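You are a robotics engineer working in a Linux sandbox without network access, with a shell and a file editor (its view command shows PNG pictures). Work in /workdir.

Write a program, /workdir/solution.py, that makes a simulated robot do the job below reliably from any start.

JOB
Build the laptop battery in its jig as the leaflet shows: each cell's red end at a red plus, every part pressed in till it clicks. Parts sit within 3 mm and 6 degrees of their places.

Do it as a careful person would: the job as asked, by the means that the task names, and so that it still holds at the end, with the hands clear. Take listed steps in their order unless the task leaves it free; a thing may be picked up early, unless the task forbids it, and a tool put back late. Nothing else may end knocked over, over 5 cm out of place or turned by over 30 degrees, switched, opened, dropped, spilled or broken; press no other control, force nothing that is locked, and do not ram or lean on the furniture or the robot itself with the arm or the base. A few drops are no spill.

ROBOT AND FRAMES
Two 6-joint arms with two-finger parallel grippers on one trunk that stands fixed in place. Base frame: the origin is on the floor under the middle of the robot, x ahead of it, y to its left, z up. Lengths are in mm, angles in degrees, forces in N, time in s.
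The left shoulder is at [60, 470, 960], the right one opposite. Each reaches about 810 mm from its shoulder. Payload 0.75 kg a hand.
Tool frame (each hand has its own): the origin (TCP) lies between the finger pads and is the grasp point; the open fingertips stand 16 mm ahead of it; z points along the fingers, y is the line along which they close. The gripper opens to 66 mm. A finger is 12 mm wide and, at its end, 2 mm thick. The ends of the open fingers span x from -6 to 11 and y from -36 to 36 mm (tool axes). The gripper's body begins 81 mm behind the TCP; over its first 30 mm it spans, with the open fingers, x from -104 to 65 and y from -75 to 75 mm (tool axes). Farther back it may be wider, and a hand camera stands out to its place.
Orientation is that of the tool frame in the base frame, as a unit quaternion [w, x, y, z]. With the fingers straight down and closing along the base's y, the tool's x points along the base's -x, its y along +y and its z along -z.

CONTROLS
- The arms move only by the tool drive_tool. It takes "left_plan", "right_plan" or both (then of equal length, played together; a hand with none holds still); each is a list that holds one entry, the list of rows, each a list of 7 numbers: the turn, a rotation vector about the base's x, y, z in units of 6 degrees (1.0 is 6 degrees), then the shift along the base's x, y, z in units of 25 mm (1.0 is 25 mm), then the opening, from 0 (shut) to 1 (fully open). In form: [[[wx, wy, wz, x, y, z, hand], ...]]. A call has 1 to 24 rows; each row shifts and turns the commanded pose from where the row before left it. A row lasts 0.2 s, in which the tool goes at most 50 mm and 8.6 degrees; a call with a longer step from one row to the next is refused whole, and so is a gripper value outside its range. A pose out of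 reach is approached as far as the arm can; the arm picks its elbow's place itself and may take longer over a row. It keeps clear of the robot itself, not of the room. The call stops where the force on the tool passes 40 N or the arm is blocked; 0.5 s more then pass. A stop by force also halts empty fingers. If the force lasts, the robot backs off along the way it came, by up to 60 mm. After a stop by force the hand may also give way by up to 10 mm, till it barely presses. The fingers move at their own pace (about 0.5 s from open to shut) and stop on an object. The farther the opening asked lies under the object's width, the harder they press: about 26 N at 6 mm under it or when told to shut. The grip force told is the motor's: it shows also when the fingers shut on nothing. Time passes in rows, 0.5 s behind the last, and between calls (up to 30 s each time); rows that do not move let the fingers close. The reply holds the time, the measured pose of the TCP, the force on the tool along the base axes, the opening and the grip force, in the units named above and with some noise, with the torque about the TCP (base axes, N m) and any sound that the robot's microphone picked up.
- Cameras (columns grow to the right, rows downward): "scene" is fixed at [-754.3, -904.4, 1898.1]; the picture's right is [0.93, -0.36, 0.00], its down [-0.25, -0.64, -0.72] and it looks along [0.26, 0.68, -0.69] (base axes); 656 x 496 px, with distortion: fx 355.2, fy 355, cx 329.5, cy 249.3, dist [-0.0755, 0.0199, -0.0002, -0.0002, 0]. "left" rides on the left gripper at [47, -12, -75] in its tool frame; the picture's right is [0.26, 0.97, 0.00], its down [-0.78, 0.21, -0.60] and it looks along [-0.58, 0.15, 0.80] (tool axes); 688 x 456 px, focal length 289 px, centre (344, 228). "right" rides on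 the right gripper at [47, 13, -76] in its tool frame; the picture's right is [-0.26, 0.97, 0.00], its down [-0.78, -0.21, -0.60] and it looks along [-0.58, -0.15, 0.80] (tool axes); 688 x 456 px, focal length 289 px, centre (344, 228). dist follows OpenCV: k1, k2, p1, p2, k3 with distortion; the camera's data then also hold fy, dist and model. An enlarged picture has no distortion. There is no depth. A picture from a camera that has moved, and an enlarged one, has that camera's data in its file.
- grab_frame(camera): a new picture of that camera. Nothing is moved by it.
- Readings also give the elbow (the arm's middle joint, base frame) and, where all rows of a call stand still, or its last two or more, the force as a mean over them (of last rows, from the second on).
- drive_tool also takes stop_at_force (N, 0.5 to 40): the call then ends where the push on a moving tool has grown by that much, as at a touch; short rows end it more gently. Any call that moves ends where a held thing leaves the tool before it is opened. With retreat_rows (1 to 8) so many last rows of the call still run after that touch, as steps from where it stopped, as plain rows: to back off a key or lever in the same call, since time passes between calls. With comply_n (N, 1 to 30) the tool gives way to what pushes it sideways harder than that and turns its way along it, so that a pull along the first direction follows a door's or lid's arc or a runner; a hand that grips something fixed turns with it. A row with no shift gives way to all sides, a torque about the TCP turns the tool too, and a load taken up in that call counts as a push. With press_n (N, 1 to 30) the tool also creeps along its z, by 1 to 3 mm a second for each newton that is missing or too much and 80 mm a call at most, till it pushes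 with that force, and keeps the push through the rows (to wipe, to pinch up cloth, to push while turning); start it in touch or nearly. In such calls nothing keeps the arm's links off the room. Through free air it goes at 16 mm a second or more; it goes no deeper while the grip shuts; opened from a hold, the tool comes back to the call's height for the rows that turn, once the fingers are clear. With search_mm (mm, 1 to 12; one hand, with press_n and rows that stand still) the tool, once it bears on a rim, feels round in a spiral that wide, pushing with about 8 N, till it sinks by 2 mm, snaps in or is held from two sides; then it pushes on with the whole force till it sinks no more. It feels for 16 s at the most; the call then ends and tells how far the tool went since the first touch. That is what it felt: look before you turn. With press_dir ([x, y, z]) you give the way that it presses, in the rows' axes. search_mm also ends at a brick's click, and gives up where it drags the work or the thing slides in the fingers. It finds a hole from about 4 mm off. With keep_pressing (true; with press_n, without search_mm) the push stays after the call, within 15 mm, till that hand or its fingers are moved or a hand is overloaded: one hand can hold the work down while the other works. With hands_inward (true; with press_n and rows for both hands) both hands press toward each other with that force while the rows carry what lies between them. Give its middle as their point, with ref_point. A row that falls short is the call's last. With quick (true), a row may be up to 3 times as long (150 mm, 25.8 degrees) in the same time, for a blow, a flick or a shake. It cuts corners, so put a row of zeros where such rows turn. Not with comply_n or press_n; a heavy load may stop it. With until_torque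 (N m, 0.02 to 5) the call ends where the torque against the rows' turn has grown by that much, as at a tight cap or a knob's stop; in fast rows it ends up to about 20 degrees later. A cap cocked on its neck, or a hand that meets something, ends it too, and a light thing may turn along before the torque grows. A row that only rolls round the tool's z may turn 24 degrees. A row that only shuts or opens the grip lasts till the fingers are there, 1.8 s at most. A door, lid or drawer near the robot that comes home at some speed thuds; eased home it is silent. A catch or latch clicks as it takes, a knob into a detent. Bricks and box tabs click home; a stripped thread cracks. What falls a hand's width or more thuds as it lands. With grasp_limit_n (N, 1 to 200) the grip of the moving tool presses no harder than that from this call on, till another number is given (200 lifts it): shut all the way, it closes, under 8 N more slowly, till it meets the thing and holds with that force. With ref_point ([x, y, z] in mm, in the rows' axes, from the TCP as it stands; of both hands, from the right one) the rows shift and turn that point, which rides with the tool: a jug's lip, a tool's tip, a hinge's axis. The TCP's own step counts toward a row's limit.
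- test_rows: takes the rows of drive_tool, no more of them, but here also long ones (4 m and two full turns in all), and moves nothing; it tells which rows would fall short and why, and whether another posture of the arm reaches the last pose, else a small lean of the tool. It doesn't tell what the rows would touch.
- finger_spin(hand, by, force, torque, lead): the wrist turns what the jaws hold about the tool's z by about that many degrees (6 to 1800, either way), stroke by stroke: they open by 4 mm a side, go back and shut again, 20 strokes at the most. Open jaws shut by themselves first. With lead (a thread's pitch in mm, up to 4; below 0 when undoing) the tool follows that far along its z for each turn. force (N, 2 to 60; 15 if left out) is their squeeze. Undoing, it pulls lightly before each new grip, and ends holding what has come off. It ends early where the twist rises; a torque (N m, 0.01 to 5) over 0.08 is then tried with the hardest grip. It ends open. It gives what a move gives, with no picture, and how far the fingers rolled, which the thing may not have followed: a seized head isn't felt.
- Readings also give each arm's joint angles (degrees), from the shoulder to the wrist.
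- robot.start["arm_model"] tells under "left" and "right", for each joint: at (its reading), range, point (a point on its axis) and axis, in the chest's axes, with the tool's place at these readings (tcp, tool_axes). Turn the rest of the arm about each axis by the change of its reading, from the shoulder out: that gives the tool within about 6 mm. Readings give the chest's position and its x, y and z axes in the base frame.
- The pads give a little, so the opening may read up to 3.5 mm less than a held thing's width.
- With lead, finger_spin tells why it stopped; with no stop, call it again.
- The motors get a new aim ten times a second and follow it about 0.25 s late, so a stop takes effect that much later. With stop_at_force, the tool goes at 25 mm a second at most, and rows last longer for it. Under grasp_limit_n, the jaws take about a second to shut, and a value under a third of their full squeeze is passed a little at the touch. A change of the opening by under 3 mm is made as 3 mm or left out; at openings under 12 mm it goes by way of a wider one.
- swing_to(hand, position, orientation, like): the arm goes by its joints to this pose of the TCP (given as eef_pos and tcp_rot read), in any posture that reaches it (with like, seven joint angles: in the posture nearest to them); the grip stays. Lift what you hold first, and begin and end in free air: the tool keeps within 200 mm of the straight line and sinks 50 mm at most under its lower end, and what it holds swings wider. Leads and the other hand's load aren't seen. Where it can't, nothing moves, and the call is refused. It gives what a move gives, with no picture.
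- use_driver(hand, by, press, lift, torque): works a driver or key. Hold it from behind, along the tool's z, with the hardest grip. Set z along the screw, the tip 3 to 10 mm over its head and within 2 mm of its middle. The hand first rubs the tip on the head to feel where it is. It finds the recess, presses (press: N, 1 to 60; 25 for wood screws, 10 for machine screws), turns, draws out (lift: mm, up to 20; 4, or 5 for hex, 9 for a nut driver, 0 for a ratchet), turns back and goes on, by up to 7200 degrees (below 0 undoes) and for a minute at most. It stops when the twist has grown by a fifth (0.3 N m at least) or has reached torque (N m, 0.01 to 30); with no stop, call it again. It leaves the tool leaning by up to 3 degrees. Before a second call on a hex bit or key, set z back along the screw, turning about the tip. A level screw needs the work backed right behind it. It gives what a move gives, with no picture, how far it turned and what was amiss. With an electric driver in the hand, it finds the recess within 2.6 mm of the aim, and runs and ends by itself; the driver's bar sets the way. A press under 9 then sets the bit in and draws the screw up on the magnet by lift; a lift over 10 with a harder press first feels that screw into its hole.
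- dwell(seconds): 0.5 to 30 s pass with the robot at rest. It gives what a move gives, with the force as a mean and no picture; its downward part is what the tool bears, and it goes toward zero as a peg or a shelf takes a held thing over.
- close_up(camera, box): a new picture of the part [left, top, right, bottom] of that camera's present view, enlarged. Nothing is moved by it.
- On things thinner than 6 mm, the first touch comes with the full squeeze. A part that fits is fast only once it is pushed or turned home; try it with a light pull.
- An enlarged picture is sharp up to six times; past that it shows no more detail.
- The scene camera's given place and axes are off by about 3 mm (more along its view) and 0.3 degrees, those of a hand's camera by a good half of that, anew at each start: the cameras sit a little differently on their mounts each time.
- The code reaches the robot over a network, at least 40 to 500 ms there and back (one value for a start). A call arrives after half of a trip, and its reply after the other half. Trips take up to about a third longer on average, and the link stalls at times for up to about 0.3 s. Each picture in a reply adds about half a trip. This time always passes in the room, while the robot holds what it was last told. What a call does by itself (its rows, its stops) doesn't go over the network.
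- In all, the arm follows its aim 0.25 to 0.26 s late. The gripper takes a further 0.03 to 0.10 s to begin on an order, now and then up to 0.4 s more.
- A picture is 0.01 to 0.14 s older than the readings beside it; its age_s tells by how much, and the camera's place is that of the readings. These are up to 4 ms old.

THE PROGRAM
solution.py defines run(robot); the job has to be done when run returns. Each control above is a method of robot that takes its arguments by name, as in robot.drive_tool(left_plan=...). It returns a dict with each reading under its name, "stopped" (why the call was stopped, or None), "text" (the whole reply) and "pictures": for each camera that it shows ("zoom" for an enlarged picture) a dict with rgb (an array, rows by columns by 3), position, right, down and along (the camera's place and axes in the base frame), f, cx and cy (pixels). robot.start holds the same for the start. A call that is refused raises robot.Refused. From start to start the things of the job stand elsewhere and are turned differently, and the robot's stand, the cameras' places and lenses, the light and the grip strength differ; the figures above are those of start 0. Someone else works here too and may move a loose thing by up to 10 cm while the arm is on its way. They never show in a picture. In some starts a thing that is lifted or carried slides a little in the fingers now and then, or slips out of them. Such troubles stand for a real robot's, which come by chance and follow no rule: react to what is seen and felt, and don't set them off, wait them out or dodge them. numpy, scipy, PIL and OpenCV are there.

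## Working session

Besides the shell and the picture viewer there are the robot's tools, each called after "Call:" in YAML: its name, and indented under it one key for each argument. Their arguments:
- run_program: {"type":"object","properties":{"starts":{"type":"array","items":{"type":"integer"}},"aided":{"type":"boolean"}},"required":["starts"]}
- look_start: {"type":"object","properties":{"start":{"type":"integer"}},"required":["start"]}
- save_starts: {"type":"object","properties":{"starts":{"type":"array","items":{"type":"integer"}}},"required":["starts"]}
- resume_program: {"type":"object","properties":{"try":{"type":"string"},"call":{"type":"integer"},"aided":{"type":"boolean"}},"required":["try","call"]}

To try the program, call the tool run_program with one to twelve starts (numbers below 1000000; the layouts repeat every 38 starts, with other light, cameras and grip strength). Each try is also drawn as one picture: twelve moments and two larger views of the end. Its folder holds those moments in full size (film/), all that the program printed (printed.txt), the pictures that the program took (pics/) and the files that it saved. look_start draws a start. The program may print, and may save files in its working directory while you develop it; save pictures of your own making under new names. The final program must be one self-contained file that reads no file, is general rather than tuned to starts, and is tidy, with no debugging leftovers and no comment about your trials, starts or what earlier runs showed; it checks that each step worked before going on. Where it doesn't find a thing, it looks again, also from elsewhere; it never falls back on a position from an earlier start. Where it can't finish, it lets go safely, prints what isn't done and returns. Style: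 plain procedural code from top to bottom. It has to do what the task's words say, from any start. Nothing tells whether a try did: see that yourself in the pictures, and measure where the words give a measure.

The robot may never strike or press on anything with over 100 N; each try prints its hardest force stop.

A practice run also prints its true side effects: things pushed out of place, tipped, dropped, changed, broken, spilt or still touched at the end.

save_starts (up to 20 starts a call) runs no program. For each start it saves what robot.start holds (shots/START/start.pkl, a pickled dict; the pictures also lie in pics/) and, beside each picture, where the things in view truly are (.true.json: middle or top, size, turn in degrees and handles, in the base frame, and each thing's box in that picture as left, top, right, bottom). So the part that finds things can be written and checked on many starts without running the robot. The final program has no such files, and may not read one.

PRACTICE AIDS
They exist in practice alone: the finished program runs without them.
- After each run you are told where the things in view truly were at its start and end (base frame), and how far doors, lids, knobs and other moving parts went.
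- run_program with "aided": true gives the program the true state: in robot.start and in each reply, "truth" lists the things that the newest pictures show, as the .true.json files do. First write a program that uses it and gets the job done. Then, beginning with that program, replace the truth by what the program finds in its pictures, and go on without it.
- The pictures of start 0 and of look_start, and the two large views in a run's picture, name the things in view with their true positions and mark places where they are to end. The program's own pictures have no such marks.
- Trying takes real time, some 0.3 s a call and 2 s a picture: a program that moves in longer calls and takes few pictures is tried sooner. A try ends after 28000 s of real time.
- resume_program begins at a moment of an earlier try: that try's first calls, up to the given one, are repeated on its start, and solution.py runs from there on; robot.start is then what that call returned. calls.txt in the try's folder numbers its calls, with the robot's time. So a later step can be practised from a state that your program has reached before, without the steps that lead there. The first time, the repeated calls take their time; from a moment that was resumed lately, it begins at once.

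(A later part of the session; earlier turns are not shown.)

```bash
cd /workdir && cat src/d_vision.py src/e_look.py
```

```text
# ---------------------------------------------------------------- fitting models to pictures

def project(view, X):
    d = apply(inv(view["T"]), X)
    return view["c"] + view["f"] * d[..., :2] / np.maximum(d[..., 2:], 1e-3)


def rays(view, uv):
    uv = (np.asarray(uv, float) - view["c"]) / view["f"]
    return np.concatenate([uv, np.ones(uv.shape[:-1] + (1,))], -1) @ view["T"][:3, :3].T


def on_level(view, uv, z):
    d, eye = rays(view, uv), view["T"][:3, 3]
    return eye + d * ((z - eye[2]) / np.minimum(d[..., 2], -1e-3))[..., None]


def visible(view, X, solids=()):
    """Which points lie in the picture, hidden neither by the solids nor by what covers the view."""
    uv, eye = project(view, X), view["T"][:3, 3]
    ok = (uv > 3).all(1) & (uv < 2 * view["c"] - 4).all(1) & ((X - eye) @ view["T"][:3, 2] > 20)
    ok[ok] = ~hidden(X[ok], eye, view["covers"], 0.3)
    ok[ok] = ~hidden(X[ok], eye, solids)
    return ok


def edge_points(solids, view, step):
    """Points along the edges of the solids that the view shows, with their directions."""
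    e = np.vstack([s["edges"] for s in solids])
    eye = view["T"][:3, 3]
    to_eye = unit(eye - e[:, :2].mean(1))
    f1, f2 = (e[:, 2] * to_eye).sum(1), (e[:, 3] * to_eye).sum(1)
    bend = (e[:, 2] * e[:, 3]).sum(1)
    e = e[np.where((bend > 0.9) & (bend < 0.99999), f1 * f2 < 0, np.maximum(f1, f2) > 0.03)]
    span = e[:, 1] - e[:, 0]
    length, along = np.linalg.norm(span, axis=1), unit(span)
    foot = e[:, 0] + along * np.clip(((eye - e[:, 0]) * along).sum(1), 0, length)[:, None]
    count = np.clip(np.round(length * view["f"] / np.linalg.norm(foot - eye, axis=1) / step), 1, 80).astype(int)
    which = np.repeat(np.arange(len(e)), count)
    share = (np.arange(count.sum()) - (np.cumsum(count) - count)[which] + 0.5) / count[which]
    X = e[which, 0] + span[which] * share[:, None]
    ok = visible(view, X, solids)
    return X[ok], along[which[ok]]


def edge_normals(view, X, along):
    uv = project(view, X)
    t = unit(project(view, X + 0.1 * along) - uv)
    return uv, np.c_[-t[:, 1], t[:, 0]]


def edge_distances(view):
    """For six directions, each pixel's distance from the nearest edge that runs that way."""
    if "distances" not in view["kept"]:
        smooth = cv2.GaussianBlur(view["tone"], (0, 0), 0.6)
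        gx, gy = cv2.Sobel(smooth, -1, 1, 0), cv2.Sobel(smooth, -1, 0, 1)
        channel = (gx ** 2 + gy ** 2).argmax(2)[..., None]
        gx, gy = (np.take_along_axis(g, channel, 2)[..., 0] * 25 for g in (gx, gy))
        edges = cv2.Canny(gx.astype(np.int16), gy.astype(np.int16), 30, 55, L2gradient=True) > 0
        angle = np.arctan2(gy, gx)
        masks = [edges & (np.abs(np.sin(angle - k * np.pi / 6)) < 0.42) for k in range(6)]
        view["kept"]["distances"] = np.stack([cv2.distanceTransform((~m).astype(np.uint8), cv2.DIST_L2, 3)
                                              for m in masks]).clip(0, 99).astype(np.float16)
    return view["kept"]["distances"]


def edge_candidates(view, uv, normal, reach, most=4):
    """For each point the offsets along its normal of the strongest colour steps, and how strong they are."""
    offsets = np.arange(-reach - 2, reach + 3)
    tangent = np.c_[normal[:, 1], -normal[:, 0]]
    profile = 0
    for aside in (-2, -1, 0, 1, 2):
        at = ((uv + aside * tangent)[:, None] + normal[:, None] * offsets[:, None]).astype(np.float32)
        profile = profile + cv2.remap(view["tone"], at, None, cv2.INTER_LINEAR, borderMode=cv2.BORDER_REPLICATE) / 5
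    g = np.linalg.norm(profile[:, 2:] - profile[:, :-2], axis=2)
    before, here, after = g[:, :-2], g[:, 1:-1], g[:, 2:]
    peak = np.where((here >= before) & (here > after), here, 0)
    best = np.argsort(-peak, 1)[:, :most]
    fine = 0.5 * (before - after) / np.minimum(before - 2 * here + after, -1e-6)
    strength = np.take_along_axis(peak, best, 1) ** 2
    return best - reach + np.clip(np.take_along_axis(fine, best, 1), -0.5, 0.5), strength / (strength + 1.0)


def scatter_search(solids, views, cov, tries):
    """Of many small moves drawn at random, the one that lays the solids' edges best on the pictures' edges."""
    rng = np.random.default_rng(0)
    spread = np.linalg.cholesky(cov).T
    parents, sets = np.zeros((1, 6)), []

    def pixels(view, X, d):
        P = apply((inv(view["T"]) @ pose_of(d)), X).astype(np.float32)
        return P[..., :2] * (np.float32(view["f"]) / np.maximum(P[..., 2:], 1)) + view["c"].astype(np.float32)

    for view in views:
        X, along = edge_points(solids, view, 6.0)
        pick = rng.permutation(len(X))[:300 // len(views)]
        if len(pick) > 8:
            normal = edge_normals(view, X[pick], along[pick])[1]
            way = np.round(np.arctan2(normal[:, 1], normal[:, 0]) * 6 / np.pi).astype(int) % 6
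            sway = np.linalg.norm(pixels(view, X[pick], spread) - pixels(view, X[pick], parents), axis=0).mean()
            sets.append((view, X[pick], way, edge_distances(view), sway))
    for share in (1.0, 0.4, 0.18, 0.08) if sets else ():
        draws = parents[rng.integers(len(parents), size=tries)] + rng.normal(size=(tries, 6)) * share
        draws[:len(parents)] = parents
        score = -0.004 * (draws ** 2).sum(1)
        for view, X, way, distance, sway in sets:
            uv = np.round(pixels(view, X, draws @ spread)).astype(np.int32)
            h, w = distance.shape[1:]
            inside = (uv >= 0).all(2) & (uv[..., 0] < w) & (uv[..., 1] < h)
            miss = distance[way, uv[..., 1].clip(0, h - 1), uv[..., 0].clip(0, w - 1)].astype(np.float32)
            width = max(1.2, 0.3 * share * sway)
            score += np.where(inside, 1 / (1 + (miss / width) ** 2), 0.2).mean(1) / len(sets)
        parents = draws[np.argsort(-score)[:max(3, int(40 * share))]]
    return parents[0] @ spread


def seen_in(view, T):
    """The same view, told in the frame T."""
    back = inv(T)
    return {**view, "T": back @ view["T"], "covers": moved(view["covers"], back)}


def fit(solids, views, T, cov, tries=800):
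    """Fit a model's pose to the pictures, starting from T, which is in doubt by cov in the model's own frame.

    Tells the pose, its covariance, the share of the visible edges that were found and how many points were tried."""
    views = [seen_in(view, T) for view in views]
    d = scatter_search(solids, views, cov, tries) if tries else np.zeros(6)
    prior = np.linalg.inv(cov)
    share, seen, A = 0.0, 0, prior
    for reach, widths in ((7, (3, 2.5, 2)), (5, (2, 1.5, 1.2)), (3, (1.2, 1, 0.9, 0.9))):
        placed, rows = moved(solids, pose_of(d)), []
        for view in views:
            X, along = edge_points(placed, view, 5.0)
            if len(X):
                uv, normal = edge_normals(view, X, along)
                G = np.stack([((project(view, X + 0.01 * e) - uv) * normal).sum(1) / 0.01 for e in np.eye(3)], 1)
                rows.append((np.c_[np.cross(X - d[3:], G), G], *edge_candidates(view, uv, normal, reach)))
        if not rows:
            break
        J, offset, strength = (np.vstack(part) for part in zip(*rows))
        step = np.zeros(6)
        for width in widths:
            weight = strength * np.exp(-0.5 * ((offset - (J @ step)[:, None]) / width) ** 2)
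            weight /= weight.sum(1, keepdims=True) + 0.1
            A = 0.15 * (J.T * weight.sum(1)) @ J + prior
            step = np.linalg.solve(A, 0.15 * J.T @ (weight * offset).sum(1) - prior @ d)
        d = np.r_[turn_of(turn(step[:3]) @ turn(d[:3])), d[3:] + step[3:]]
        close = np.abs(offset - (J @ step)[:, None]) < 1.2
        share, seen = float(((strength * close).max(1) > 0.15).mean()), len(J)
    return {"T": T @ pose_of(d), "cov": np.linalg.inv(A), "share": share, "seen": seen, "surprise": d @ prior @ d}


# ---------------------------------------------------------------- getting about

DOWN = euler("Y", 180)


def placed(parts):
    return [solid for part in parts for solid in moved(KINDS[part["kind"]]["solids"], part["T"])]


def load_solids(arm):
    """What the hand holds, in the tool's frame."""
    return moved(KINDS[arm["holds"]["kind"]]["solids"], arm["grasp"]) if arm["holds"] else []


def link_solids(arm, q):
    """The upper arm and the forearm."""
    T = base_pose(arm)
    axes = link_axes(arm, q + arm["errors"][6:12])[0][:2]
    joints = arm["shoulder"] + np.cumsum(np.vstack([np.zeros(3), axes * arm["lengths"][:2, None]]), 0)
    side = unit(np.cross(*axes))
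    rings = [circle(55, 4) @ (side, np.cross(side, axis)) for axis in axes]
    return moved([loft(a + r, b + r, False) for a, b, r in zip(joints, joints[1:], rings)], T)


def arm_solids(arm):
    return moved(finger_solids(arm["width"]) + BODY, tool_pose(arm)) + link_solids(arm, arm["q"])


def lying(arm):
    """The parts whose places are known and that are in no hand."""
    return [part for part in arm["parts"] if part is not arm["holds"] and part is not arm["other"]["holds"]]


def scenery(arm, but=None):
    stand = moved(STAND, base_pose(arm))
    return TABLE + FIXTURES + SHELL + stand + placed(part for part in lying(arm) if part is not but)


def surroundings(arm):
    """All that the hand must keep clear of."""
    other = arm["other"]
    return scenery(arm) + arm_solids(other) + moved(load_solids(other), tool_pose(other))


def hand_points(arm):
    return np.vstack([skin(finger_solids(arm["width"]) + load_solids(arm), 9), skin(BODY, 24)])


def travel(robot, arm, goal):
    """Go through free air to the joint angles goal, by a raised or drawn-back way if the direct one is not clear.

    Tells whether the hand got there."""
    points, around, ends = hand_points(arm), surroundings(arm), np.array([arm["q"], goal])
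    end_poses = tool_pose(arm, ends)
    end_room = clearance(apply(end_poses, points), around, 25).min(1)
    best = None
    for back, lift in [(back, lift) for back in (0, 70, 140) for lift in (0, 3, 6, 10, 15, 22, 30)]:
        drawn = np.clip(joints_for(arm, backed(end_poses, back)), arm["low"], arm["high"]) if back else ends
        corners = np.vstack([ends[0], drawn[0], drawn - (0, lift, 0, 0, 0, 0), drawn[1], goal])
        path = np.vstack([np.linspace(a, b, 2 + int(np.abs(b - a) @ (9, 9, 8, 4, 4, 4) / 36))[1:]
                          for a, b in zip(corners, corners[1:]) if np.any(a != b)] or [goal])
        poses = tool_pose(arm, path)
        room = clearance(apply(poses, points), around, 25).min(1)
        from_ends = np.linalg.norm(poses[:, None, :3, 3] - end_poses[:, :3, 3], axis=2)
        lack = (np.minimum((end_room - 1 + 0.15 * from_ends).min(1), 22) - room).max()
        if best is None or lack < best[0]:
            best = lack, room.min(), path
        if lack <= 0:
            break
    trace("travel", arm, best, end_room, back, lift)
    if best[1] < min(end_room[0] - 2, max(end_room[1], 1) - 2, 6):
        return False
    follow(robot, arm, best[2])
    return gap(tool_pose(arm), end_poses[1])[0] < 15


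def park(robot, arm):
    side = np.sign(arm["shoulder"][1])
    goal = backward(arm, frame(DOWN, arm["shoulder"] + (260, 20 * side, 20)))
    if np.abs(arm["q"] - goal)[:3].max() > 6:
        goal[5] = arm["q"][5].clip(-90, 90)
        travel(robot, arm, goal)


# ---------------------------------------------------------------- looking

def camera_pose(arm, q=None, errors=None):
    return tool_pose(arm, q, errors) @ arm["mount"]


def view_of(picture, T, covers, gains=(1, 1, 1)):
    tone = cv2.GaussianBlur(np.sqrt(picture["rgb"] * np.float32(gains) + 8), (0, 0), 0.6)
    return {"rgb": picture["rgb"], "tone": tone, "f": picture["f"], "c": np.array([picture["cx"], picture["cy"]]),
            "T": T, "covers": covers, "kept": {}}


def measure_mount(arm, picture):
    """Find from the fingers in a picture how the camera truly sits on the hand."""
    u, _, v = np.linalg.svd(np.array([picture["right"], picture["down"], picture["along"]]).T)
    given = inv(forward(arm, arm["q"])) @ frame(u @ v, picture["position"])
    fingers = moved(finger_solids(arm["width"]), inv(given))
    found = fit(fingers, [view_of(picture, np.eye(4), [])], np.eye(4), doubt(0.15, 1.8))
    trace("mount", arm, found)
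    if found["share"] >= arm.get("mount_share", 0):
        arm["mount"], arm["mount_share"] = given @ inv(found["T"]), found["share"]
    arm["lens"] = {"f": picture["f"], "c": np.array([picture["cx"], picture["cy"]])}


def take_view(robot, arm):
    """A new picture from the hand's camera, placed where the arm believes the camera to be."""
    reply = robot.grab_frame(camera=arm["hand"])
    listen(arm, reply)
    keep = np.exp(-np.abs(arm["q"] - arm["seen_at"]).sum() / 50)
    fading = np.r_[np.ones(12), np.full(6, keep)]
    arm["errors"], arm["doubt"] = arm["errors"] * fading, arm["doubt"] * np.outer(fading, fading)
    arm["doubt"][12:, 12:] += (1.02 - keep ** 2) * DRIFT
    arm["seen_at"] = arm["q"]
    return placed_view(arm, view_of(reply["pictures"][arm["hand"]], None, [], arm["gains"]))


def placed_view(arm, view):
    own = moved(finger_solids(arm["width"]), tool_pose(arm))
    return {**view, "T": camera_pose(arm), "covers": own + arm_solids(arm["other"]), "q": arm["q"]}


def sway(arm):
    """How each of the arm's errors moves the scene before its camera."""
    others = camera_pose(arm, errors=arm["errors"] + 1e-4 * np.eye(18))
    return numbers_of(camera_pose(arm) @ inv(others)).T / 1e-4


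def learn(arm, found):
    """Correct the arm's errors by where a picture shows the jig."""
    truly = inv(found["T"]) @ camera_pose(arm)
    before, P = arm["errors"], arm["doubt"]
    for _ in range(3):
        H = sway(arm)
        C = H @ P @ H.T
        K = P @ H.T @ np.linalg.inv(C)
        arm["errors"] = before + K @ (numbers_of(camera_pose(arm) @ inv(truly)) + H @ (arm["errors"] - before))
    arm["doubt"] = P - K @ (C - found["cov"]) @ K.T


def look(robot, arm):
    """Take a picture and sharpen the arm's knowledge of its place by the jig and the board in it."""
    view = take_view(robot, arm)
    H = sway(arm)
    cov = H @ arm["doubt"] @ H.T
    covered = {**view, "covers": view["covers"] + placed(arm["parts"])}
    found = fit(SHELL + FIXTURES, [covered], np.eye(4), cov, 800 if cov[3:, 3:].trace() > 4 else 0)
    trace("look", arm, view, found)
    if found["seen"] > 40 and found["share"] > 0.5 and found["surprise"] < 45:
        learn(arm, found)
    carry(arm)
    return placed_view(arm, view)


def find_jig(arm, view):
    """The first fix, from the six red pluses in the shell. Tells whether it was found."""
    r, g, b = np.moveaxis(view["rgb"].astype(float), 2, 0)
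    _, _, stats, centres = cv2.connectedComponentsWithStats(((r > 1.6 * g + 10) & (r > 1.6 * b + 10)).astype(np.uint8))
    spots = on_level(view, centres[(stats[:, 4] > 5) & (stats[:, 4] < 400)], 3)
    guesses = {}
    for a in spots:
        for c in spots:
            d = c - a
            if abs(np.linalg.norm(d) - 71) < 11 and d[1] > abs(d[0]):
                R = euler("Z", np.degrees(np.arctan2(-d[0], d[1])))
                for plus in PLUSES:
                    T = frame(R, a - R @ plus)
                    miss = np.linalg.norm(apply(T, PLUSES)[:, None] - spots, axis=2).min(1)
                    guesses[tuple(np.round(T[:2, 3] / 12))] = (np.clip(1 - miss / 12, 0, 1).sum(), T)
    best = sorted((guess for guess in guesses.values() if guess[0] > 2.5), key=lambda guess: -guess[0])[:3]
    fits = [fit(SHELL + FIXTURES, [view], T, doubt((3, 3, 1.5), (2, 3, 9)), 2500) for _, T in best]
    found = max(fits, key=lambda f: f["share"], default=None)
    trace("jig", arm, view, found)
    if not found or found["share"] < 0.55 or found["seen"] < 200:
        return False
    learn(arm, found)
    balance(arm, placed_view(arm, view))
    return True


def balance(arm, view):
    """Take the camera's colour cast out of its further pictures, by the colour that the board has in this one."""
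    X = np.array([(x, y, 0.5) for x in range(-95, 186, 10) for y in range(-300, 301, 10)])
    u, v = project(view, X[visible(view, X, FIXTURES + OUTLINE)]).astype(int).T
    seen = view["rgb"][v, u] + 4.0
    seen = seen[seen.max(1) < 255]
    if len(seen) > 50:
        arm["gains"] = BOARD_COLOUR / np.median(seen / seen[:, 1:2], 0)


def look_pose(arm, points, distances, avoid=(), face=UP, leans=(0, 18, 36)):
    """Joint angles near the present ones from which the camera sees these points well, or None.

    The line of sight keeps away from those of the views in avoid, and shows a face with this normal or its back."""
    points = np.array(points, float).reshape(-1, 3)
    middle = points.mean(0)
    ways = [(way, lean) for lean in leans for way in range(0, 360 if lean else 1, 45)]
    tilts = turn(np.array([np.radians(lean) * euler("Z", way)[0] for way, lean in ways]))
    R = (tilts[:, None] @ euler("Z", np.arange(0, 360, 20)[:, None]) @ DOWN).reshape(-1, 3, 3)
    eye = {**arm["lens"], "T": arm["mount"]}
    aims = unit(rays(eye, eye["c"] * [(1, 0.3), (1, 0.5)]))
    T = np.concatenate([frame(R, middle - R @ (arm["mount"][:3, 3] + far * aim)) for far in distances for aim in aims])
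    q = joints_for(arm, T)
    sight = unit(middle - apply(T, arm["mount"][:3, 3]))
    cost = strain(arm, q) + np.abs(q - arm["q"]) @ (1, 1, 1, 0.6, 0.6, 0.5) / 200 + 2 * (1 + sight[:, 2])
    cost += np.repeat(np.arange(len(distances)), 2 * len(R)) * 0.4 + 12 * np.clip(0.52 - np.abs(sight @ face), 0, 1)
    for view in avoid:
        apart = np.degrees(np.arccos(np.clip(sight @ unit(middle - view["T"][:3, 3]), -1, 1)))
        cost += 3 * np.clip(1 - apart / 32, 0, 1)
    T, q, cost = (a[np.isfinite(cost)] for a in (T, q, cost))
    if not len(q):
        return None
    eye["covers"] = finger_solids(arm["width"]) + load_solids(arm)
    rough = (points[None] + np.vstack([np.eye(3)[:2], -np.eye(3)[:2]])[:, None] * 7).reshape(-1, 3)
    cost += 6 * (1 - visible(eye, apply(inv(T), rough).reshape(-1, 3)).reshape(len(T), -1).mean(1))
    hand, around, other = hand_points(arm), surroundings(arm), arm_solids(arm["other"])
    for i in np.argsort(cost)[:150]:
        blocked = hidden(points, apply(T[i], arm["mount"][:3, 3]), other).mean()
        if blocked < 0.3 and clearance(apply(T[i], hand), around, 20).min() > 16:
            return q[i]
    return None


def look_at(robot, arm, points, distances, avoid=(), face=UP):
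    """A view of these points by this arm, or None if it cannot get one."""
    park(robot, arm["other"])
    q = look_pose(arm, points, distances, avoid, face)
    if q is None:
        return None
    if arm["opening"] < WIDEST:
        set_fingers(robot, arm, WIDEST)
    return look(robot, arm) if travel(robot, arm, q) else None


def look_from_nearer(robot, arms, points, distances, avoid=(), face=UP):
    """A view of these points by the nearer arm, else by the other one."""
    for arm in sorted(arms, key=lambda arm: reach_to(arm, np.mean(points, 0))):
        view = look_at(robot, arm, points, distances, avoid, face)
        if view:
            return view
    return None


def get_bearings(robot, arm):
    """Find the jig, and learn the arm's errors from views of it from several sides. Tells whether it was found."""
    park(robot, arm["other"])
    for x, y in ((0, 0), (0, 110), (0, -110), (60, 0), (-60, 0), (60, 150), (60, -150), (-60, 150), (-60, -150)):
        q = look_pose(arm, PLUSES + (x, y, 0), (300, 260), leans=(0, 15))
        if q is not None and travel(robot, arm, q):
            measure_mount(arm, robot.grab_frame(camera=arm["hand"])["pictures"][arm["hand"]])
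            if find_jig(arm, take_view(robot, arm)):
                break
    else:
        return False
    if arm["other"]["doubt"][3, 3] > 1000:
        arm["other"]["errors"][:6] = arm["errors"][:6]
    views = []
    for y, far in ((0, 230), (60, 180), (-60, 180), (0, 190)):
        view = look_at(robot, arm, PLUSES * (1, 0.5, 1) + (0, y, 0), (far, far + 50), views[-2:])
        if view:
            views.append(view)
            note_parts(arm, views)
    return True
```

```bash
cd /workdir && cat src/f_find.py
```

```text
# ---------------------------------------------------------------- finding the parts

def on_board(X, margin=0):
    return (np.abs(X[..., 0] - 45) < 150 + margin) & (np.abs(X[..., 1]) < 320 + margin)


def ground_level(X):
    return np.where(on_board(X), 0.0, -8.0)


def colours(view):
    """Each pixel's kind of colour, with what the hands and the jig account for marked as covered.

    The sheen on a cell has the colour of the mat, so it counts as green only where the board hides the mat."""
    if "colours" not in view["kept"]:
        h, w = view["tone"].shape[:2]
        X = on_level(view, np.stack(np.meshgrid(np.arange(1.5, w, 4), np.arange(1.5, h, 4)), -1), 0).reshape(-1, 3)
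        near = np.abs(X[:, :2]).max(1) < 330

        def pixels(mask):
            return cv2.resize(mask.astype(np.uint8).reshape(-(-h // 4), -1), (w, h)) > 0

        def shade(solids, where):
            mask = np.zeros(len(X), bool)
            mask[where] = hidden(X[where], view["T"][:3, 3], solids, 1.0)
            return pixels(mask)

        r, g, b = np.moveaxis(view["tone"] ** 2 - 4, 2, 0)
        r, b = r / g, b / g
        green = (b < 0.92) & (r < np.where(pixels(on_board(X, -8)), 0.88, 0.67))
        grey = (np.abs(r - 1.03) < 0.12) & (b > 0.78) & (b < 1.08)
        orange = np.where(g > 210, (r > 0.94) & (b < 0.79), (r > 1.05) & (b < 0.74))
        kinds = np.select([green, (r > 1.5) & (b > 0.68), orange, (r + b > 2.12) & (b > 1.12) & (b > r),
                           grey & (g > 135), grey, r < 0.91], range(7), OTHER)
        kinds[(kinds == DARK) & shade(OUTLINE, near) | (kinds == LIGHT) & shade(FIXTURES[1:], near)] = COVERED
        kinds[shade(view["covers"], slice(None))] = COVERED
        view["kept"]["colours"] = np.pad(kinds.astype(np.uint8), 1, constant_values=COVERED)
    return view["kept"]["colours"]


def paint_match(kind, views, T):
    """For poses T of a part: how well the pictures show its colours (-1 to 1), and what share of them is in view."""
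    paint = KINDS[kind]["paint"]
    wanted = paint[:, 6].astype(int)
    marks = np.eye(9) * 2 - 1
    marks[:, COVERED] = marks[:LIGHT, LIGHT] = marks[:, OTHER] = marks[LIGHT, DARK] = marks[GROUND, :GROUND] = 0
    marks[GROUND, KINDS[kind]["key"]] = -1
    X, normals = apply(T, paint[:, :3]), paint[:, 3:6] @ np.swapaxes(T[..., :3, :3], -1, -2)
    total, count, facing_any, shown_any = 0, 3, False, False
    for view in views:
        picture = colours(view)
        uv = np.round(project(view, X) + 1).clip(0, np.array(picture.shape[::-1]) - 1).astype(int)
        seen = picture[uv[..., 1], uv[..., 0]]
        slant = (normals * unit(view["T"][:3, 3] - X)).sum(-1)
        weight = np.where(wanted == GROUND, 0.6 * (np.abs(slant) < 0.55), np.clip(2 * slant - 0.4, 0, 1))
        total = total + (weight * marks[wanted, seen]).sum(-1)
        count = count + (weight * np.where(seen == COVERED, 0.15, 1)).sum(-1)
        facing_any, shown_any = facing_any | (weight > 0.5), shown_any | (weight > 0.3) & (seen != COVERED)
    return total / count, (shown_any & facing_any).sum(-1) / np.maximum(facing_any.sum(-1), 1)


def rest_poses(kind, roll, places, floor=-8.0):
    """Poses of a part that lies rolled this way at places (x, y, heading): flat, or tipped over the board's edge."""
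    size = np.abs(euler("Y", roll)) @ KINDS[kind]["half"] * (0.01 if kind == "cell" else 1, 1, 1)
    feet = np.array([(x, y, 0) for x in (-1, 0, 1) for y in np.linspace(-1, 1, 7)]) * size
    steps = np.linspace(-1, 1, 9)
    slopes = np.array([(x, y, 0) for x in steps for y in steps]) * np.minimum(8 / size, 0.6)
    heading = euler("Z", places[:, 2:])
    ground = np.maximum(ground_level(apply(frame(heading, places), feet)), floor)
    heights = (ground[:, None] - slopes @ feet.T).max(2) + 0.2 * np.abs(slopes).sum(1)
    tilt = turn(np.arctan(np.cross(slopes[heights.argmin(1)], UP)))
    return frame(heading @ tilt @ euler("Y", roll), np.c_[places[:, :2], heights.min(1) + size[2]])


def rough_pose(kind, views, spot, roll, floor):
    """The pose near a spot, lying rolled this way, at which a part's colours match the pictures best."""
    rng = np.random.default_rng(0)
    reach = 0.6 * KINDS[kind]["half"][1] + 4
    best = np.array([(*spot[:2], 0)])
    for share in (1, 0.25, 0.12, 0.06, 0.04):
        tries = 1500 if share == 1 else 500
        places = best[rng.integers(len(best), size=tries)]
        slides = rng.normal(size=(tries, 1)) * reach * (rng.random((tries, 1)) < 0.4)
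        places = places + euler("Z", places[:, 2:])[:, :, 1] * slides + np.outer(rng.random(tries) < 0.2, (0, 0, 180))
        places = np.vstack([best, places + rng.normal(size=(tries, 3)) * share * (reach, reach, 120 * share ** 0.3)])
        T = rest_poses(kind, roll, places, floor)
        score = paint_match(kind, views, T)[0]
        order = np.argsort(-score)
        best = places[order[:12]]
    return score[order[0]], T[order[0]]


def fit_part(kind, views, T, cov, others=(), tries=600):
    """Fit a part's edges to the pictures and judge the result by its edges and its colours."""
    around = FIXTURES + SHELL + placed(others)
    near = [s for s in around if np.abs(s["corners"].mean(0) - T[:3, 3]).max() < np.ptp(s["corners"], axis=0).max() + 140]
    if kind == "cell":
        cov = cov * np.outer(*[(1, 0.01, 1, 1, 1, 1)] * 2)
    found = fit(KINDS[kind]["solids"], [{**v, "covers": v["covers"] + near} for v in views], T, cov, tries)
    found["paint"], found["shown"] = paint_match(kind, views, found["T"])
    found["good"] = found["paint"] > 0.4 and found["share"] > (0.72 if kind == "connector" else 0.55) and found["seen"] > 20
    return found


def merit(found):
    return found["share"] + found["paint"] / 2


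def identify(kind, views, spot, others):
    """The best fit of a part of this kind near a spot, however it lies there, on the table or on something."""
    raised = clearance(np.array([(*spot[:2], 4)]), OUTLINE + placed(others))[0] < 4
    guesses = [rough_pose(kind, views, spot, roll, floor)
               for roll in KINDS[kind]["rolls"] for floor in ((3, 12, 20) if raised else (-8,))]
    guesses.sort(key=lambda guess: -guess[0])
    fits = []
    for score, T in guesses[:3]:
        if score > max(0.25, guesses[0][0] - 0.25):
            found = fit_part(kind, views, T, doubt((4, 9, 4), 2.5), others)
            fits.append(fit_part(kind, views, found["T"], doubt((4, 9, 4), 2.5), others))
    return max(fits, key=merit, default=None)


def print_evidence(kind, views, T, others):
    """Above zero if the views show print where it belongs on a part that lies at T, below zero if that place is blank."""
    middle, long, short, normal = (np.array(a, float) for a in KINDS[kind]["print"])
    u, v = np.meshgrid(*(np.linspace(-1, 1, int(4 * np.linalg.norm(a))) for a in (long, short)))
    shading = np.stack([np.ones_like(u), u, v, u * u, u * v, v * v], -1).reshape(-1, 6)
    evidence = 0.0
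    for pose in T @ KINDS[kind]["same"]:
        X = apply(pose, middle + u[..., None] * long + v[..., None] * short)
        for view in views:
            sight = view["T"][:3, 3] - X.mean((0, 1))
            if (unit(sight) @ pose[:3, :3] @ normal > 0.33 and np.linalg.norm(sight) < 320
                    and visible(view, X[::3, ::3].reshape(-1, 3), FIXTURES + TABLE + SHELL + placed(others)).mean() > 0.9):
                tone = cv2.remap(view["tone"][..., 0], project(view, X).astype(np.float32), None, cv2.INTER_LINEAR).ravel()
                grain = np.abs(tone - shading @ np.linalg.lstsq(shading, tone, rcond=None)[0]).mean() / tone.mean()
                trace("grain", kind, grain)
                evidence += np.clip(np.log(grain / 0.013 + 1e-6), -1, 2)
    return evidence


def way_round(part, views, rest):
    """Above zero if the print on a part bears out its pose, below zero if the part lies the other way round."""
    kind = KINDS[part["kind"]]
    if "print" not in kind:
        return np.inf
    return np.subtract(*(print_evidence(part["kind"], views, T, rest) for T in (part["T"], part["T"] @ kind["flip"])))


def in_zone(arm, X):
    """Which points lie over that part of the table on which the arms work."""
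    x, y, _ = np.moveaxis(apply(inv(base_pose(arm)), X), -1, 0)
    return (x > 230) & (x < 690) & (np.abs(y) < 620) & (np.abs(X[..., 1]) < 540)


def well_seen(view, X):
    sight = X - view["T"][:3, 3]
    far = np.linalg.norm(sight, axis=1)
    return (far < 480) & (-sight[:, 2] > 0.5 * far)


def spots_of(arm, kind, view):
    """Places on the table where a picture shows a patch of a part's main colour, the largest first."""
    half = np.sort(KINDS[kind]["half"])
    mask = cv2.morphologyEx((colours(view) == KINDS[kind]["key"]).astype(np.uint8), cv2.MORPH_OPEN, np.ones((2, 2)))
    _, _, stats, centres = cv2.connectedComponentsWithStats(mask)
    X = on_level(view, centres[1:] - 1, 6)
    area = stats[1:, 4] * ((X - view["T"][:3, 3]) @ view["T"][:3, 2] / view["f"]) ** 2 / (4 * half[1] * half[2])
    ok = (area > 0.05) & (area < 3.5) & well_seen(view, X) & in_zone(arm, X)
    return X[ok][np.argsort(-area[ok])]


def missing(parts):
    return [kind for kind, count in COUNTS.items() if sum(part["kind"] == kind for part in parts) < count]


def forget(parts, part):
    parts[:] = [each for each in parts if each is not part]


def note_parts(arm, views, false=(), thorough=False):
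    """Bring the list of parts up to date with the last of these views. Tells the places that deserve a closer look.

    A part is not listed again at a place where one in false was, and a plainer kind displaces a less plain one. The
    shell's gleam has the connector's colour, so only a thorough search looks for that in the shell."""
    parts, view, hints = arm["parts"], views[-1], []
    for part in lying(arm):
        paint, shown = paint_match(part["kind"], [view], part["T"])
        if not part["seated"] and paint < 0 and shown > 0.8 and well_seen(view, part["T"][None, :3, 3])[0]:
            trace("gone", part, paint)
            forget(parts, part)
    for kind in missing(parts):
        half, plainer = KINDS[kind]["half"], list(COUNTS)[:list(COUNTS).index(kind) + 1]
        spots = spots_of(arm, kind, view)
        if kind == "connector" and not thorough:
            spots = spots[clearance(spots, OUTLINE) > 8]
        for spot in spots[:8]:
            known = placed([part for part in parts if part["seated"] or part["kind"] in plainer]
                           + [part for part in false if part["kind"] == kind])
            if kind not in missing(parts) or clearance(spot[None], known)[0] < 3:
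                continue
            earlier = [v for v in views[:-1] if visible(v, spot[None] + UP * 4)[0] and well_seen(v, spot[None])[0]]
            found = identify(kind, earlier[-2:] + [view], spot, parts)
            trace("spot", kind, spot, found)
            if not found or found["paint"] < 0.3 or found["share"] < 0.4 and found["seen"] > 20:
                continue
            if not in_zone(arm, found["T"][:3, 3]) or np.linalg.norm(found["T"][:3, 3] - spot) > half[1] + 25:
                continue
            core = apply(found["T"], np.outer(np.linspace(-0.9, 0.9, 15), (0, half[1], 0)))
            if found["good"] and found["shown"] > 0.8 and clearance(core, FIXTURES[1:] + known).min() > 0.4 * half.min():
                new = {"kind": kind, "T": found["T"], "cov": None, "proof": 0.0, "pushed": False, "seated": False}
                for part in lying(arm):
                    if not part["seated"] and clearance(np.r_[part["T"][:2, 3], found["T"][2, 3]], placed([new])) < 0:
                        forget(parts, part)
                parts.append(new)
            else:
                hints.append((kind, found["T"][:3, 3]))
    return hints


def loose(parts, kind):
    return [part for part in parts if part["kind"] == kind and not part["seated"]]


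def others(arm, part):
    return [each for each in arm["parts"] if each is not part]


def misfit(part, seat):
    """How far the ends or the top of a part lie from where they would be in this seat."""
    kind = KINDS[part["kind"]]
    marks = kind["half"] * np.array([(0, -1, 0), (0, 1, 0), (0, 0, 1)])
    return np.linalg.norm(apply(part["T"] @ kind["same"], marks) - apply(seat, marks), axis=2).max(1).min()


def search(robot, arms, kind, near, false):
    """Look over the table, outward from a place, for the missing parts; once more and closer for one of this kind."""
    arm, parts = arms[0], arms[0]["parts"]
    grid = np.array([(x, y, 5) for x in range(-220, 331, 55) for y in range(-495, 496, 55)], float)
    square = np.array([(x, y, 0) for x in (-1, 1) for y in (-1, 1)])
    for far in (270, 190):
        targets, hints, followed, views, last = grid[in_zone(arm, grid)], [], [], [], near
        while missing(parts) and (hints or len(targets)):
            if hints:
                name, spot = hints.pop(0)
                if name not in missing(parts) or any(np.linalg.norm(spot - done) < 30 for done in followed):
                    continue
                followed.append(spot)
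                size = KINDS[name]["half"][1]
                view = look_from_nearer(robot, arms, spot + square * 0.7 * size, np.add((150, 210), size), views[-1:])
            else:
                i = np.argmin(np.linalg.norm(targets - near, axis=1) + np.linalg.norm(targets - last, axis=1))
                last, group = targets[i], targets[np.linalg.norm(targets - targets[i], axis=1) < far / 3]
                targets = np.delete(targets, i, axis=0)
                view = look_from_nearer(robot, arms, group, (far, far + 60))
            trace("search", arm, view, len(targets))
            if view:
                views = views[-4:] + [view]
                hints += note_parts(arm, views, false, far < 200)
                shown = visible(view, (targets[:, None] + square * 30).reshape(-1, 3)).reshape(-1, 4).all(1)
                targets = targets[~(shown & well_seen(view, targets))]
        if loose(parts, kind):
            return
        false = ()


def inspect(robot, arms, part, seat):
    """Look at a part closely from several sides to learn just how it lies. If it is not there, strike it off the list."""
    name, kind, arm = part["kind"], KINDS[part["kind"]], arms[0]
    views, rest, length = [], others(arm, part), kind["half"][1]
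    part["cov"] = None
    while len(views) < (3 if part["cov"] is None else 5):
        face = part["T"][:3, :3] @ kind["print"][3] if "print" in kind else UP
        points = apply(part["T"], np.outer((-1, 0, 1), (0, length, 0)))
        view = look_from_nearer(robot, arms, points, np.add((135, 170, 230), 0.6 * length), views, face)
        if not view:
            break
        views.append(view)
        found = fit_part(name, views[-3:], part["T"], doubt(3, 2), rest)
        if not found["good"] or found["share"] < 0.78:
            anew = identify(name, views[-3:], part["T"][:3, 3], rest)
            found = anew if anew and merit(anew) > merit(found) else found
        trace("seen", arm, view, found, part)
        if not found["good"] or clearance(found["T"][:3, 3], placed(rest)) < 0:
            if found["paint"] < 0 and found["shown"] > 0.7:
                break
            continue
        part["T"], part["cov"] = found["T"], found["cov"]
        part["proof"] = way_round(part, views, rest)
        trace("evidence", part["proof"])
        if part["proof"] < (-1.5 if misfit(part, seat) < 3 else 0):
            part["T"], part["proof"] = part["T"] @ kind["flip"], -part["proof"]
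        if misfit(part, seat) < 3 or len(views) > 1 and part["proof"] > 1.5:
            break
    if part["cov"] is None:
        forget(arm["parts"], part)
    for count in range(len(views)):
        note_parts(arm, views[:count + 1])


def in_seat(robot, arms, part, seat, clicked):
    """Whether a close look shows a part in the seat it was laid in. After a click it need only not show it empty."""
    kind = KINDS[part["kind"]]
    if misfit(part, seat) > 4:
        return False
    points = apply(seat, np.outer((-1, 0, 1), (0, kind["half"][1], 0)))
    view = look_from_nearer(robot, arms, points, np.add((135, 170, 230), 0.6 * kind["half"][1]))
    if not view:
        return clicked
    found = fit_part(part["kind"], [view], part["T"], doubt(1, 0.8), others(arms[0], part))
    trace("seen", arms[0], view, found, part)
    if clicked:
        return found["paint"] > -0.1 or found["shown"] < 0.3
    if found["good"] and found["share"] > 0.75:
        part["T"] = found["T"]
        return True
    return False


def find_part(robot, arms, kind, seat, near):
    """The loose part of this kind that lies nearest to a place, exactly known, or None if none can be found."""
    parts, false = arms[0]["parts"], []
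    for _ in range(8):
        if kind in missing(parts):
            search(robot, arms, kind, near, false)
        part = min(loose(parts, kind), key=lambda part: np.linalg.norm(part["T"][:3, 3] - near), default=None)
        if part is None or part["cov"] is not None:
            return part
        inspect(robot, arms, part, seat)
        near = part["T"][:3, 3]
        if part["cov"] is None:
            false.append(part)
        elif any(part is each for each in parts):
            return part
    return None
```

```bash
cd /workdir && cat src/g_plan.py src/i_main.py
```

```text
# ---------------------------------------------------------------- choosing grasps

PAD = np.array([(x, 0, TIP - z) for x in np.arange(-1, 8.1) for z in np.arange(0.25, 7, 0.5)])
HAND_OVER = 3.0                                           # what passing a part to the other hand costs


def hold_cost(kind, grip, G):
    """How poor these grasps are: by little of the pads on the part, far from its middle, or with the camera at its end."""
    _, middle, half, _, _ = grip
    area = (np.abs(apply(G, PAD) - middle) <= half).all(-1).sum(-1) / 2
    inside = apply(inv(G), np.vstack([s["corners"] for s in KINDS[kind]["solids"]]))
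    fits = (np.abs(inside[..., 0]).max(-1) > 50) & (np.abs(G[:, 1, 2]) < 0.72) | (inside[..., 2].min(-1) > -35)
    end_on = np.clip(np.abs(unit(apply(G, (47, 0, -76)))[:, 1]) - 0.8, 0, 1)
    cost = 3 * np.exp(-area / 14) + (np.linalg.norm(apply(G, TIPS), axis=-1) / 55) ** 2 + 10 * end_on
    return np.where(fits & (area >= 5), cost, np.inf)


def grasps_of(kind):
    """All ways to pinch a part: the tool's poses in the part's frame, the widths, and the costs."""
    if "grasps" not in KINDS[kind]:
        found = []
        for grip in KINDS[kind]["grips"]:
            axis, middle, half, places, depths = grip
            closing = np.eye(3)[axis]
            first = np.roll(np.eye(3), axis - 1, axis=0)
            R = turn(np.radians(np.arange(0, 360, 15))[:, None] * closing) @ first
            R = np.vstack([R, R @ euler("Z", 180)])
            G = np.vstack([frame(R, np.add(middle, (0, y, 0)) + R @ (depth * UP - TIPS)) for y in places for depth in depths])
            if len(KINDS[kind]["same"]) > 2:
                G = G[G[:, 2, 2] < 0]
            cost = hold_cost(kind, grip, G)
            found.append([a[np.isfinite(cost)] for a in (G, np.full(len(G), 2.0 * half[axis]), cost)])
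        KINDS[kind]["grasps"] = [np.concatenate(a) for a in zip(*found)]
    return KINDS[kind]["grasps"]


def finger_points(step):
    """Points on the shut hand, dense at the fingertips, and for each the way it goes when the hand opens."""
    fingers = finger_solids(0.1)
    fine, coarse = skin(fingers[::3], step), skin(fingers, 5 * step)
    X = np.vstack([fine[fine[:, 2] > TIP - 18], coarse[coarse[:, 2] <= TIP - 18]])
    body = skin(BODY, 45)
    ways = np.outer(np.r_[np.sign(X[:, 1]), np.zeros(len(body))], (0, 1, 0))
    return np.vstack([X, body]), ways


HAND, OPENS = finger_points(3.0)


def hand_room(T, openings, solids, most=6.0):
    """How far the hand stays from the solids at each of these poses. Its body is given a wider berth."""
    X = HAND + OPENS * (np.broadcast_to(openings, len(T))[:, None, None] / 2 + 0.5)
    berth = np.clip((TIP - 15 - HAND[:, 2]) / 10, 0, 9)
    return (clearance(X @ np.swapaxes(T[:, :3, :3], 1, 2) + T[:, None, :3, 3], solids, most + 9) - berth).min(1)


def tips_free(T, openings, solids):
    """A quick first test: at which of these poses the fingertips lie outside the solids."""
    X = np.array([(x, 0, TIP) for x in (-1.5, 3.5, 8.6)] * 2) + np.outer(np.repeat((-1, 1), 3), (0, 1, 0)) * (openings[:, None, None] / 2 + 1)
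    return clearance(X @ np.swapaxes(T[:, :3, :3], 1, 2) + T[:, None, :3, 3], solids, 1).min(1) > -0.1


def posture_cost(arm, T, away):
    """The cost of standing at these poses, and of standing a little way off them."""
    here, there = (strain(arm, joints_for(arm, pose)) for pose in (T, frame(p=away) @ T))
    return np.maximum(here, there)


def best_few(cost, most):
    order = np.argsort(cost)[:most]
    return order[np.isfinite(cost[order])]


def pick_costs(arm, part, G, widths, hold):
    """The cost of taking the lying part with each grasp, and how wide to open for it."""
    T = part["T"] @ G
    cost, openings = np.full(len(G), np.inf), np.minimum(widths + 12, WIDEST)
    around = scenery(arm, part)
    i = np.flatnonzero((T[:, 2, 2] < -0.3) & tips_free(T, widths, around) & tips_free(T, widths + 5, around))
    cost[i] = posture_cost(arm, T[i], 25 * UP) + 1 + T[i, 2, 2] + 2 * T[i, 2, 1] ** 2
    i = best_few(cost + hold, 700)
    ground = hand_room(T[i], openings[i], around[:2])
    i, ground = i[ground > -0.1], ground[ground > -0.1]
    checked = np.full(len(G), np.inf)
    for margin in (6, 2.5) if len(i) else ():
        opening = np.minimum(widths[i] + 2 * margin, WIDEST)
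        room = np.minimum(hand_room(T[i], opening, around[2:]), hand_room(T[i], widths[i], around[2:]) + 1)
        room = np.minimum(room, hand_room(T[i] @ frame(p=-14 * UP), opening, around[2:]) - 1)
        total = np.where(room > 0, cost[i] + 2 * np.clip(1 - room / 3, 0, 1) + (6 - margin) / 4, np.inf)
        better = total < checked[i]
        checked[i[better]], openings[i[better]] = total[better], opening[better]
    return checked, openings


def place_costs(arm, part, seat, G, widths, hold, spare=0):
    """The cost of putting the part into its seat with each grasp, and the height at which to let go."""
    kind = KINDS[part["kind"]]
    T = seat @ G
    cost, heights = np.full(len(G), np.inf), np.zeros(len(G))
    around, checked = scenery(arm, part), np.full(len(G), np.inf)
    i = np.flatnonzero((T[:, 2, 2] < -0.3) & tips_free(shifted(T, (kind["drop"] + spare) * UP), widths + 2, around))
    cost[i] = posture_cost(arm, T[i], (kind["rim"] + 15) * UP) + 1 + T[i, 2, 2]
    i = best_few(cost + hold, 700)
    for height in np.arange(0, kind["drop"] + spare + 0.1) if len(i) else ():
        raised = shifted(T[i], height * UP)
        room = np.minimum(hand_room(raised, widths[i] - 1, around), hand_room(raised, widths[i] + 3, around))
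        total = np.where(room > 0.3, cost[i] + np.clip(1 - room / 1.5, 0, 1) + 0.25 * height + 0.4 * (height > 0), np.inf)
        better = total < checked[i]
        checked[i[better]], heights[i[better]] = total[better], height
    return checked, heights


def sharing_costs(grasp, width, G, widths):
    """The cost of the other hand's holding the part by each of G while one hand has it by grasp."""
    cost = np.full(len(G), np.inf)
    T = inv(grasp) @ G
    i = np.flatnonzero(T[:, 2, 2] < 0.55)
    if len(i):
        hand = finger_solids(width) + finger_solids(min(width + 12, WIDEST)) + BODY
        room = hand_room(T[i], np.minimum(widths[i] + 12, WIDEST), hand, 14)
        cost[i] = np.where(room > 4, HAND_OVER + 1.5 * np.clip(1 - room / 14, 0, 1) + np.clip(T[i, 2, 2], 0, 1), np.inf)
    return cost


def meeting(part, giver, given, taker, taken):
    """The cost and the part's pose of a place where both hands can hold it by these grasps, low over the table."""
    R = Rotation.random(5000, random_state=0).as_matrix()
    downs = np.maximum((R @ given[:3, 2])[:, 2], (R @ taken[:3, 2])[:, 2])
    across = np.sign(giver["shoulder"][1]) * (R @ (taken[:3, 2] - given[:3, 2]))[:, 1]
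    R = R[(downs < 0.1) & (across > 0)]
    base = base_pose(giver)
    spots = [(*apply(base, (x, y, 0))[:2], z) for x in (330, 400, 470) for y in (-90, 0, 90) for z in (65, 95, 135)]
    T = np.vstack([frame(R, spot) for spot in spots])
    kind, around = KINDS[part["kind"]], scenery(giver, part)
    cost = T[:, 2, 3] / 100 + 0.6 * (np.abs(T[:, 0, 3] - 9) < 60) * (np.abs(T[:, 1, 3]) < 150)
    cost[T[:, 2, 3] - np.abs(T[:, 2, :3]) @ kind["half"] < 30] = np.inf
    for arm, G in ((giver, given), (taker, taken)):
        i = np.flatnonzero(np.isfinite(cost))
        cost[i] += posture_cost(arm, T[i] @ G, -50 * (T[i] @ G)[:, :3, 2]) if len(i) else 0
    i = best_few(cost, 150)
    for G in (given, taken) if len(i) else ():
        cost[i[hand_room(T[i] @ G, 40, around, 15) < 12]] = np.inf
    cost[i[clearance(apply(T[i], skin(kind["solids"], 15)), around, 20).min(1) < 18]] = np.inf
    i = i[np.argmin(cost[i])] if len(i) else 0
    return cost[i], T[i]


def spread_out(G, cost, most):
    """The cheapest grasps that differ clearly from each other."""
    chosen = []
    for i in best_few(cost, 400):
        if len(chosen) < most and all(np.dot(gap(G[i], G[j]), (1 / 20, 1 / 40)) > 1 for j in chosen):
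            chosen.append(i)
    return chosen


def plan(arms, part, seat, shunned, most_passes=2):
    """The cheapest way to bring a part to its seat: its cost, and a list of holds that is empty if there is no way.

    Holds like those in shunned cost more."""
    same = KINDS[part["kind"]]["same"]
    G, widths, hold = grasps_of(part["kind"])
    G, widths, hold = (same[:, None] @ G).reshape(-1, 4, 4), np.tile(widths, len(same)), np.tile(hold, len(same))

    def link(arm, i, **more):
        return {"arm": arm, "grasp": G[i], "width": widths[i], **more}

    holds, ends, firsts, routes = {}, {}, [], []
    for arm in arms:
        hand = arm["hand"]
        holds[hand] = hold + sum(2.0 * (np.dot((1 / 8, 1 / 20), gap(bad["grasp"], G)) < 1)
                                 for bad in shunned if bad["arm"] is arm)
        seating = place_costs(arm, part, seat, G, widths, holds[hand])[0]
        ends[hand] = holds[hand] + np.tile(seating.reshape(len(same), -1).min(0), len(same))
        if arm["holds"] is part:
            first = {"arm": arm, "grasp": inv(arm["grasp"]), "width": arm["pinch"]}
            firsts.append((0.0, first))
            routes.append((placing(arm, seat)[0], [first]))
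        elif arm["other"]["holds"] is not part:
            cost, openings = pick_costs(arm, part, G, widths, holds[hand])
            i = np.argmin(cost + ends[hand])
            routes.append((cost[i] + ends[hand][i], [link(arm, i, opening=openings[i])]))
            cost += holds[hand]
            firsts += [(cost[i], link(arm, i, opening=openings[i])) for i in spread_out(G, cost, 8)]
    best = min(routes, key=lambda route: route[0])
    for passes in range(1, most_passes + 1):
        routes = []
        for cost, first in firsts:
            arm, other = first["arm"], first["arm"]["other"]
            if cost + passes * (HAND_OVER + 1) >= best[0]:
                continue
            if passes == 1:
                total, i = np.full(len(G), np.inf), best_few(ends[other["hand"]], 1200)
                total[i] = cost + ends[other["hand"]][i] + sharing_costs(first["grasp"], first["width"], G[i], widths[i])
                routes += [(total[j], [first, link(other, j)]) for j in spread_out(G, total, 3)]
                continue
            i = best_few(holds[other["hand"]] + np.random.default_rng(0).random(len(G)), 900)
            middle = cost + holds[other["hand"]][i] + sharing_costs(first["grasp"], first["width"], G[i], widths[i])
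            i, middle = i[np.isfinite(middle)], middle[np.isfinite(middle)]
            for last in spread_out(G, ends[arm["hand"]], 3) if len(i) else ():
                total = middle + ends[arm["hand"]][last] + sharing_costs(G[last], widths[last], G[i], widths[i])
                routes += [(total[j], [first, link(other, i[j]), link(arm, last)]) for j in best_few(total, 1)]
        for cost, route in sorted(routes, key=lambda route: route[0])[:14]:
            for a, b in zip(route, route[1:]):
                if cost + 0.65 < best[0]:
                    extra, b["meeting"] = meeting(part, a["arm"], a["grasp"], b["arm"], b["grasp"])
                    cost += extra
                else:
                    cost = np.inf
            best = min(best, (cost, route), key=lambda route: route[0])
    trace("plan", part, best)
    return best if np.isfinite(best[0]) else (np.inf, [])


def placing(arm, seat):
    """For the part as it is held: the cost of seating it, which way round it goes in, and the height of release."""
    same = KINDS[arm["holds"]["kind"]]["same"]
    cost, heights = place_costs(arm, arm["holds"], seat, same @ inv(arm["grasp"]), np.full(len(same), arm["pinch"]), 0, 2)
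    i = np.argmin(cost)
    return cost[i], seat @ same[i], heights[i]


# ---------------------------------------------------------------- the job

ASIDES = [(0, 0), (0, 0), (0.7, 0.7), (-0.7, -0.7), (0.7, -0.7), (-0.7, 0.7)]
PRESSES = [(0, 33), (0.7, 33), (-0.7, 33), (0, 42)]       # where along a part, and how hard at most


def build(robot, arms, kind, seat):
    """Bring one part of this kind into its seat and make it click. Tells whether that is done.

    A click that did not come under a push counts only once the fingertips have pressed the part as well."""
    part, shunned, clicks = None, [], clicks_heard(arms)
    misses = presses = slides = 0
    for _ in range(36):
        holder = next((arm for arm in arms if arm["holds"]), None)
        if not holder:
            clicked, pressed = clicks_heard(arms) > clicks, presses == len(PRESSES)
            laid = part is not None and (clicked or not pressed) and in_seat(robot, arms, part, seat, clicked)
            if not laid:
                part = find_part(robot, arms, kind, seat, (part["T"] if part else seat)[:3, 3])
                if part is None:
                    return False
                laid = misfit(part, seat) < (8 if clicked else 4)
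            trace("off", misfit(part, seat), laid, clicked, presses)
            if laid and clicked and (presses or part["pushed"]):
                part["T"], part["seated"] = seat, True
                return True
            if laid and not pressed:
                part["T"] = shifted(seat, np.clip(part["T"][:3, 3] - seat[:3, 3], (-2, -2, 0), (2, 2, 2.5)))
                press(robot, arms, part, *PRESSES[presses])
                presses += 1
                continue
        _, route = plan(arms, part, seat, shunned)
        if not route and holder:
            put_down(robot, holder)
        elif not route:
            slides += 1
            if slides > 6 or not draw_nearer(robot, arms, part, seat) and slides > 2:
                return False
        elif not holder:
            if pick(robot, route[0]["arm"], part, route[0]):
                presses, clicks = 0, clicks_heard(arms)
            else:
                shunned.append(route[0])
        elif len(route) > 1:
            if not hand_over(robot, holder, route[1]):
                shunned.append(route[1])
        elif not insert(robot, holder, seat, ASIDES[misses % len(ASIDES)]):
            misses += 1
            if misses % 4 == 0 and holder["holds"]:
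                shunned.append(route[0])
                put_down(robot, holder)
    return False


def work(robot, arms, steps):
    """Carry out the steps in their order, striking each off the list once it is done."""
    for arm in arms:
        measure_mount(arm, robot.start["pictures"][arm["hand"]])
    if not all(get_bearings(robot, arm) for arm in arms):
        print("The jig was not found.")
        return
    search(robot, arms, steps[0][0], np.zeros(3), ())
    while steps and build(robot, arms, *steps[0]):
        trace("=========", steps[0][0], steps[0][1][:3, 3])
        steps.pop(0)


def run(robot):
    arms, parts, steps = [new_arm(robot.start, hand) for hand in ("right", "left")], [], list(STEPS)
    for arm, other in zip(arms, arms[::-1]):
        arm["other"], arm["parts"] = other, parts
    try:
        work(robot, arms, steps)
    except robot.Refused as refusal:
        print("The robot refused a call:", refusal)
    for arm in arms:
        if arm["holds"]:
            put_down(robot, arm)
    for arm in arms:
        park(robot, arm)
    print("Not done: " + ", ".join(kind for kind, _ in steps) if steps else "The battery is built.")
```

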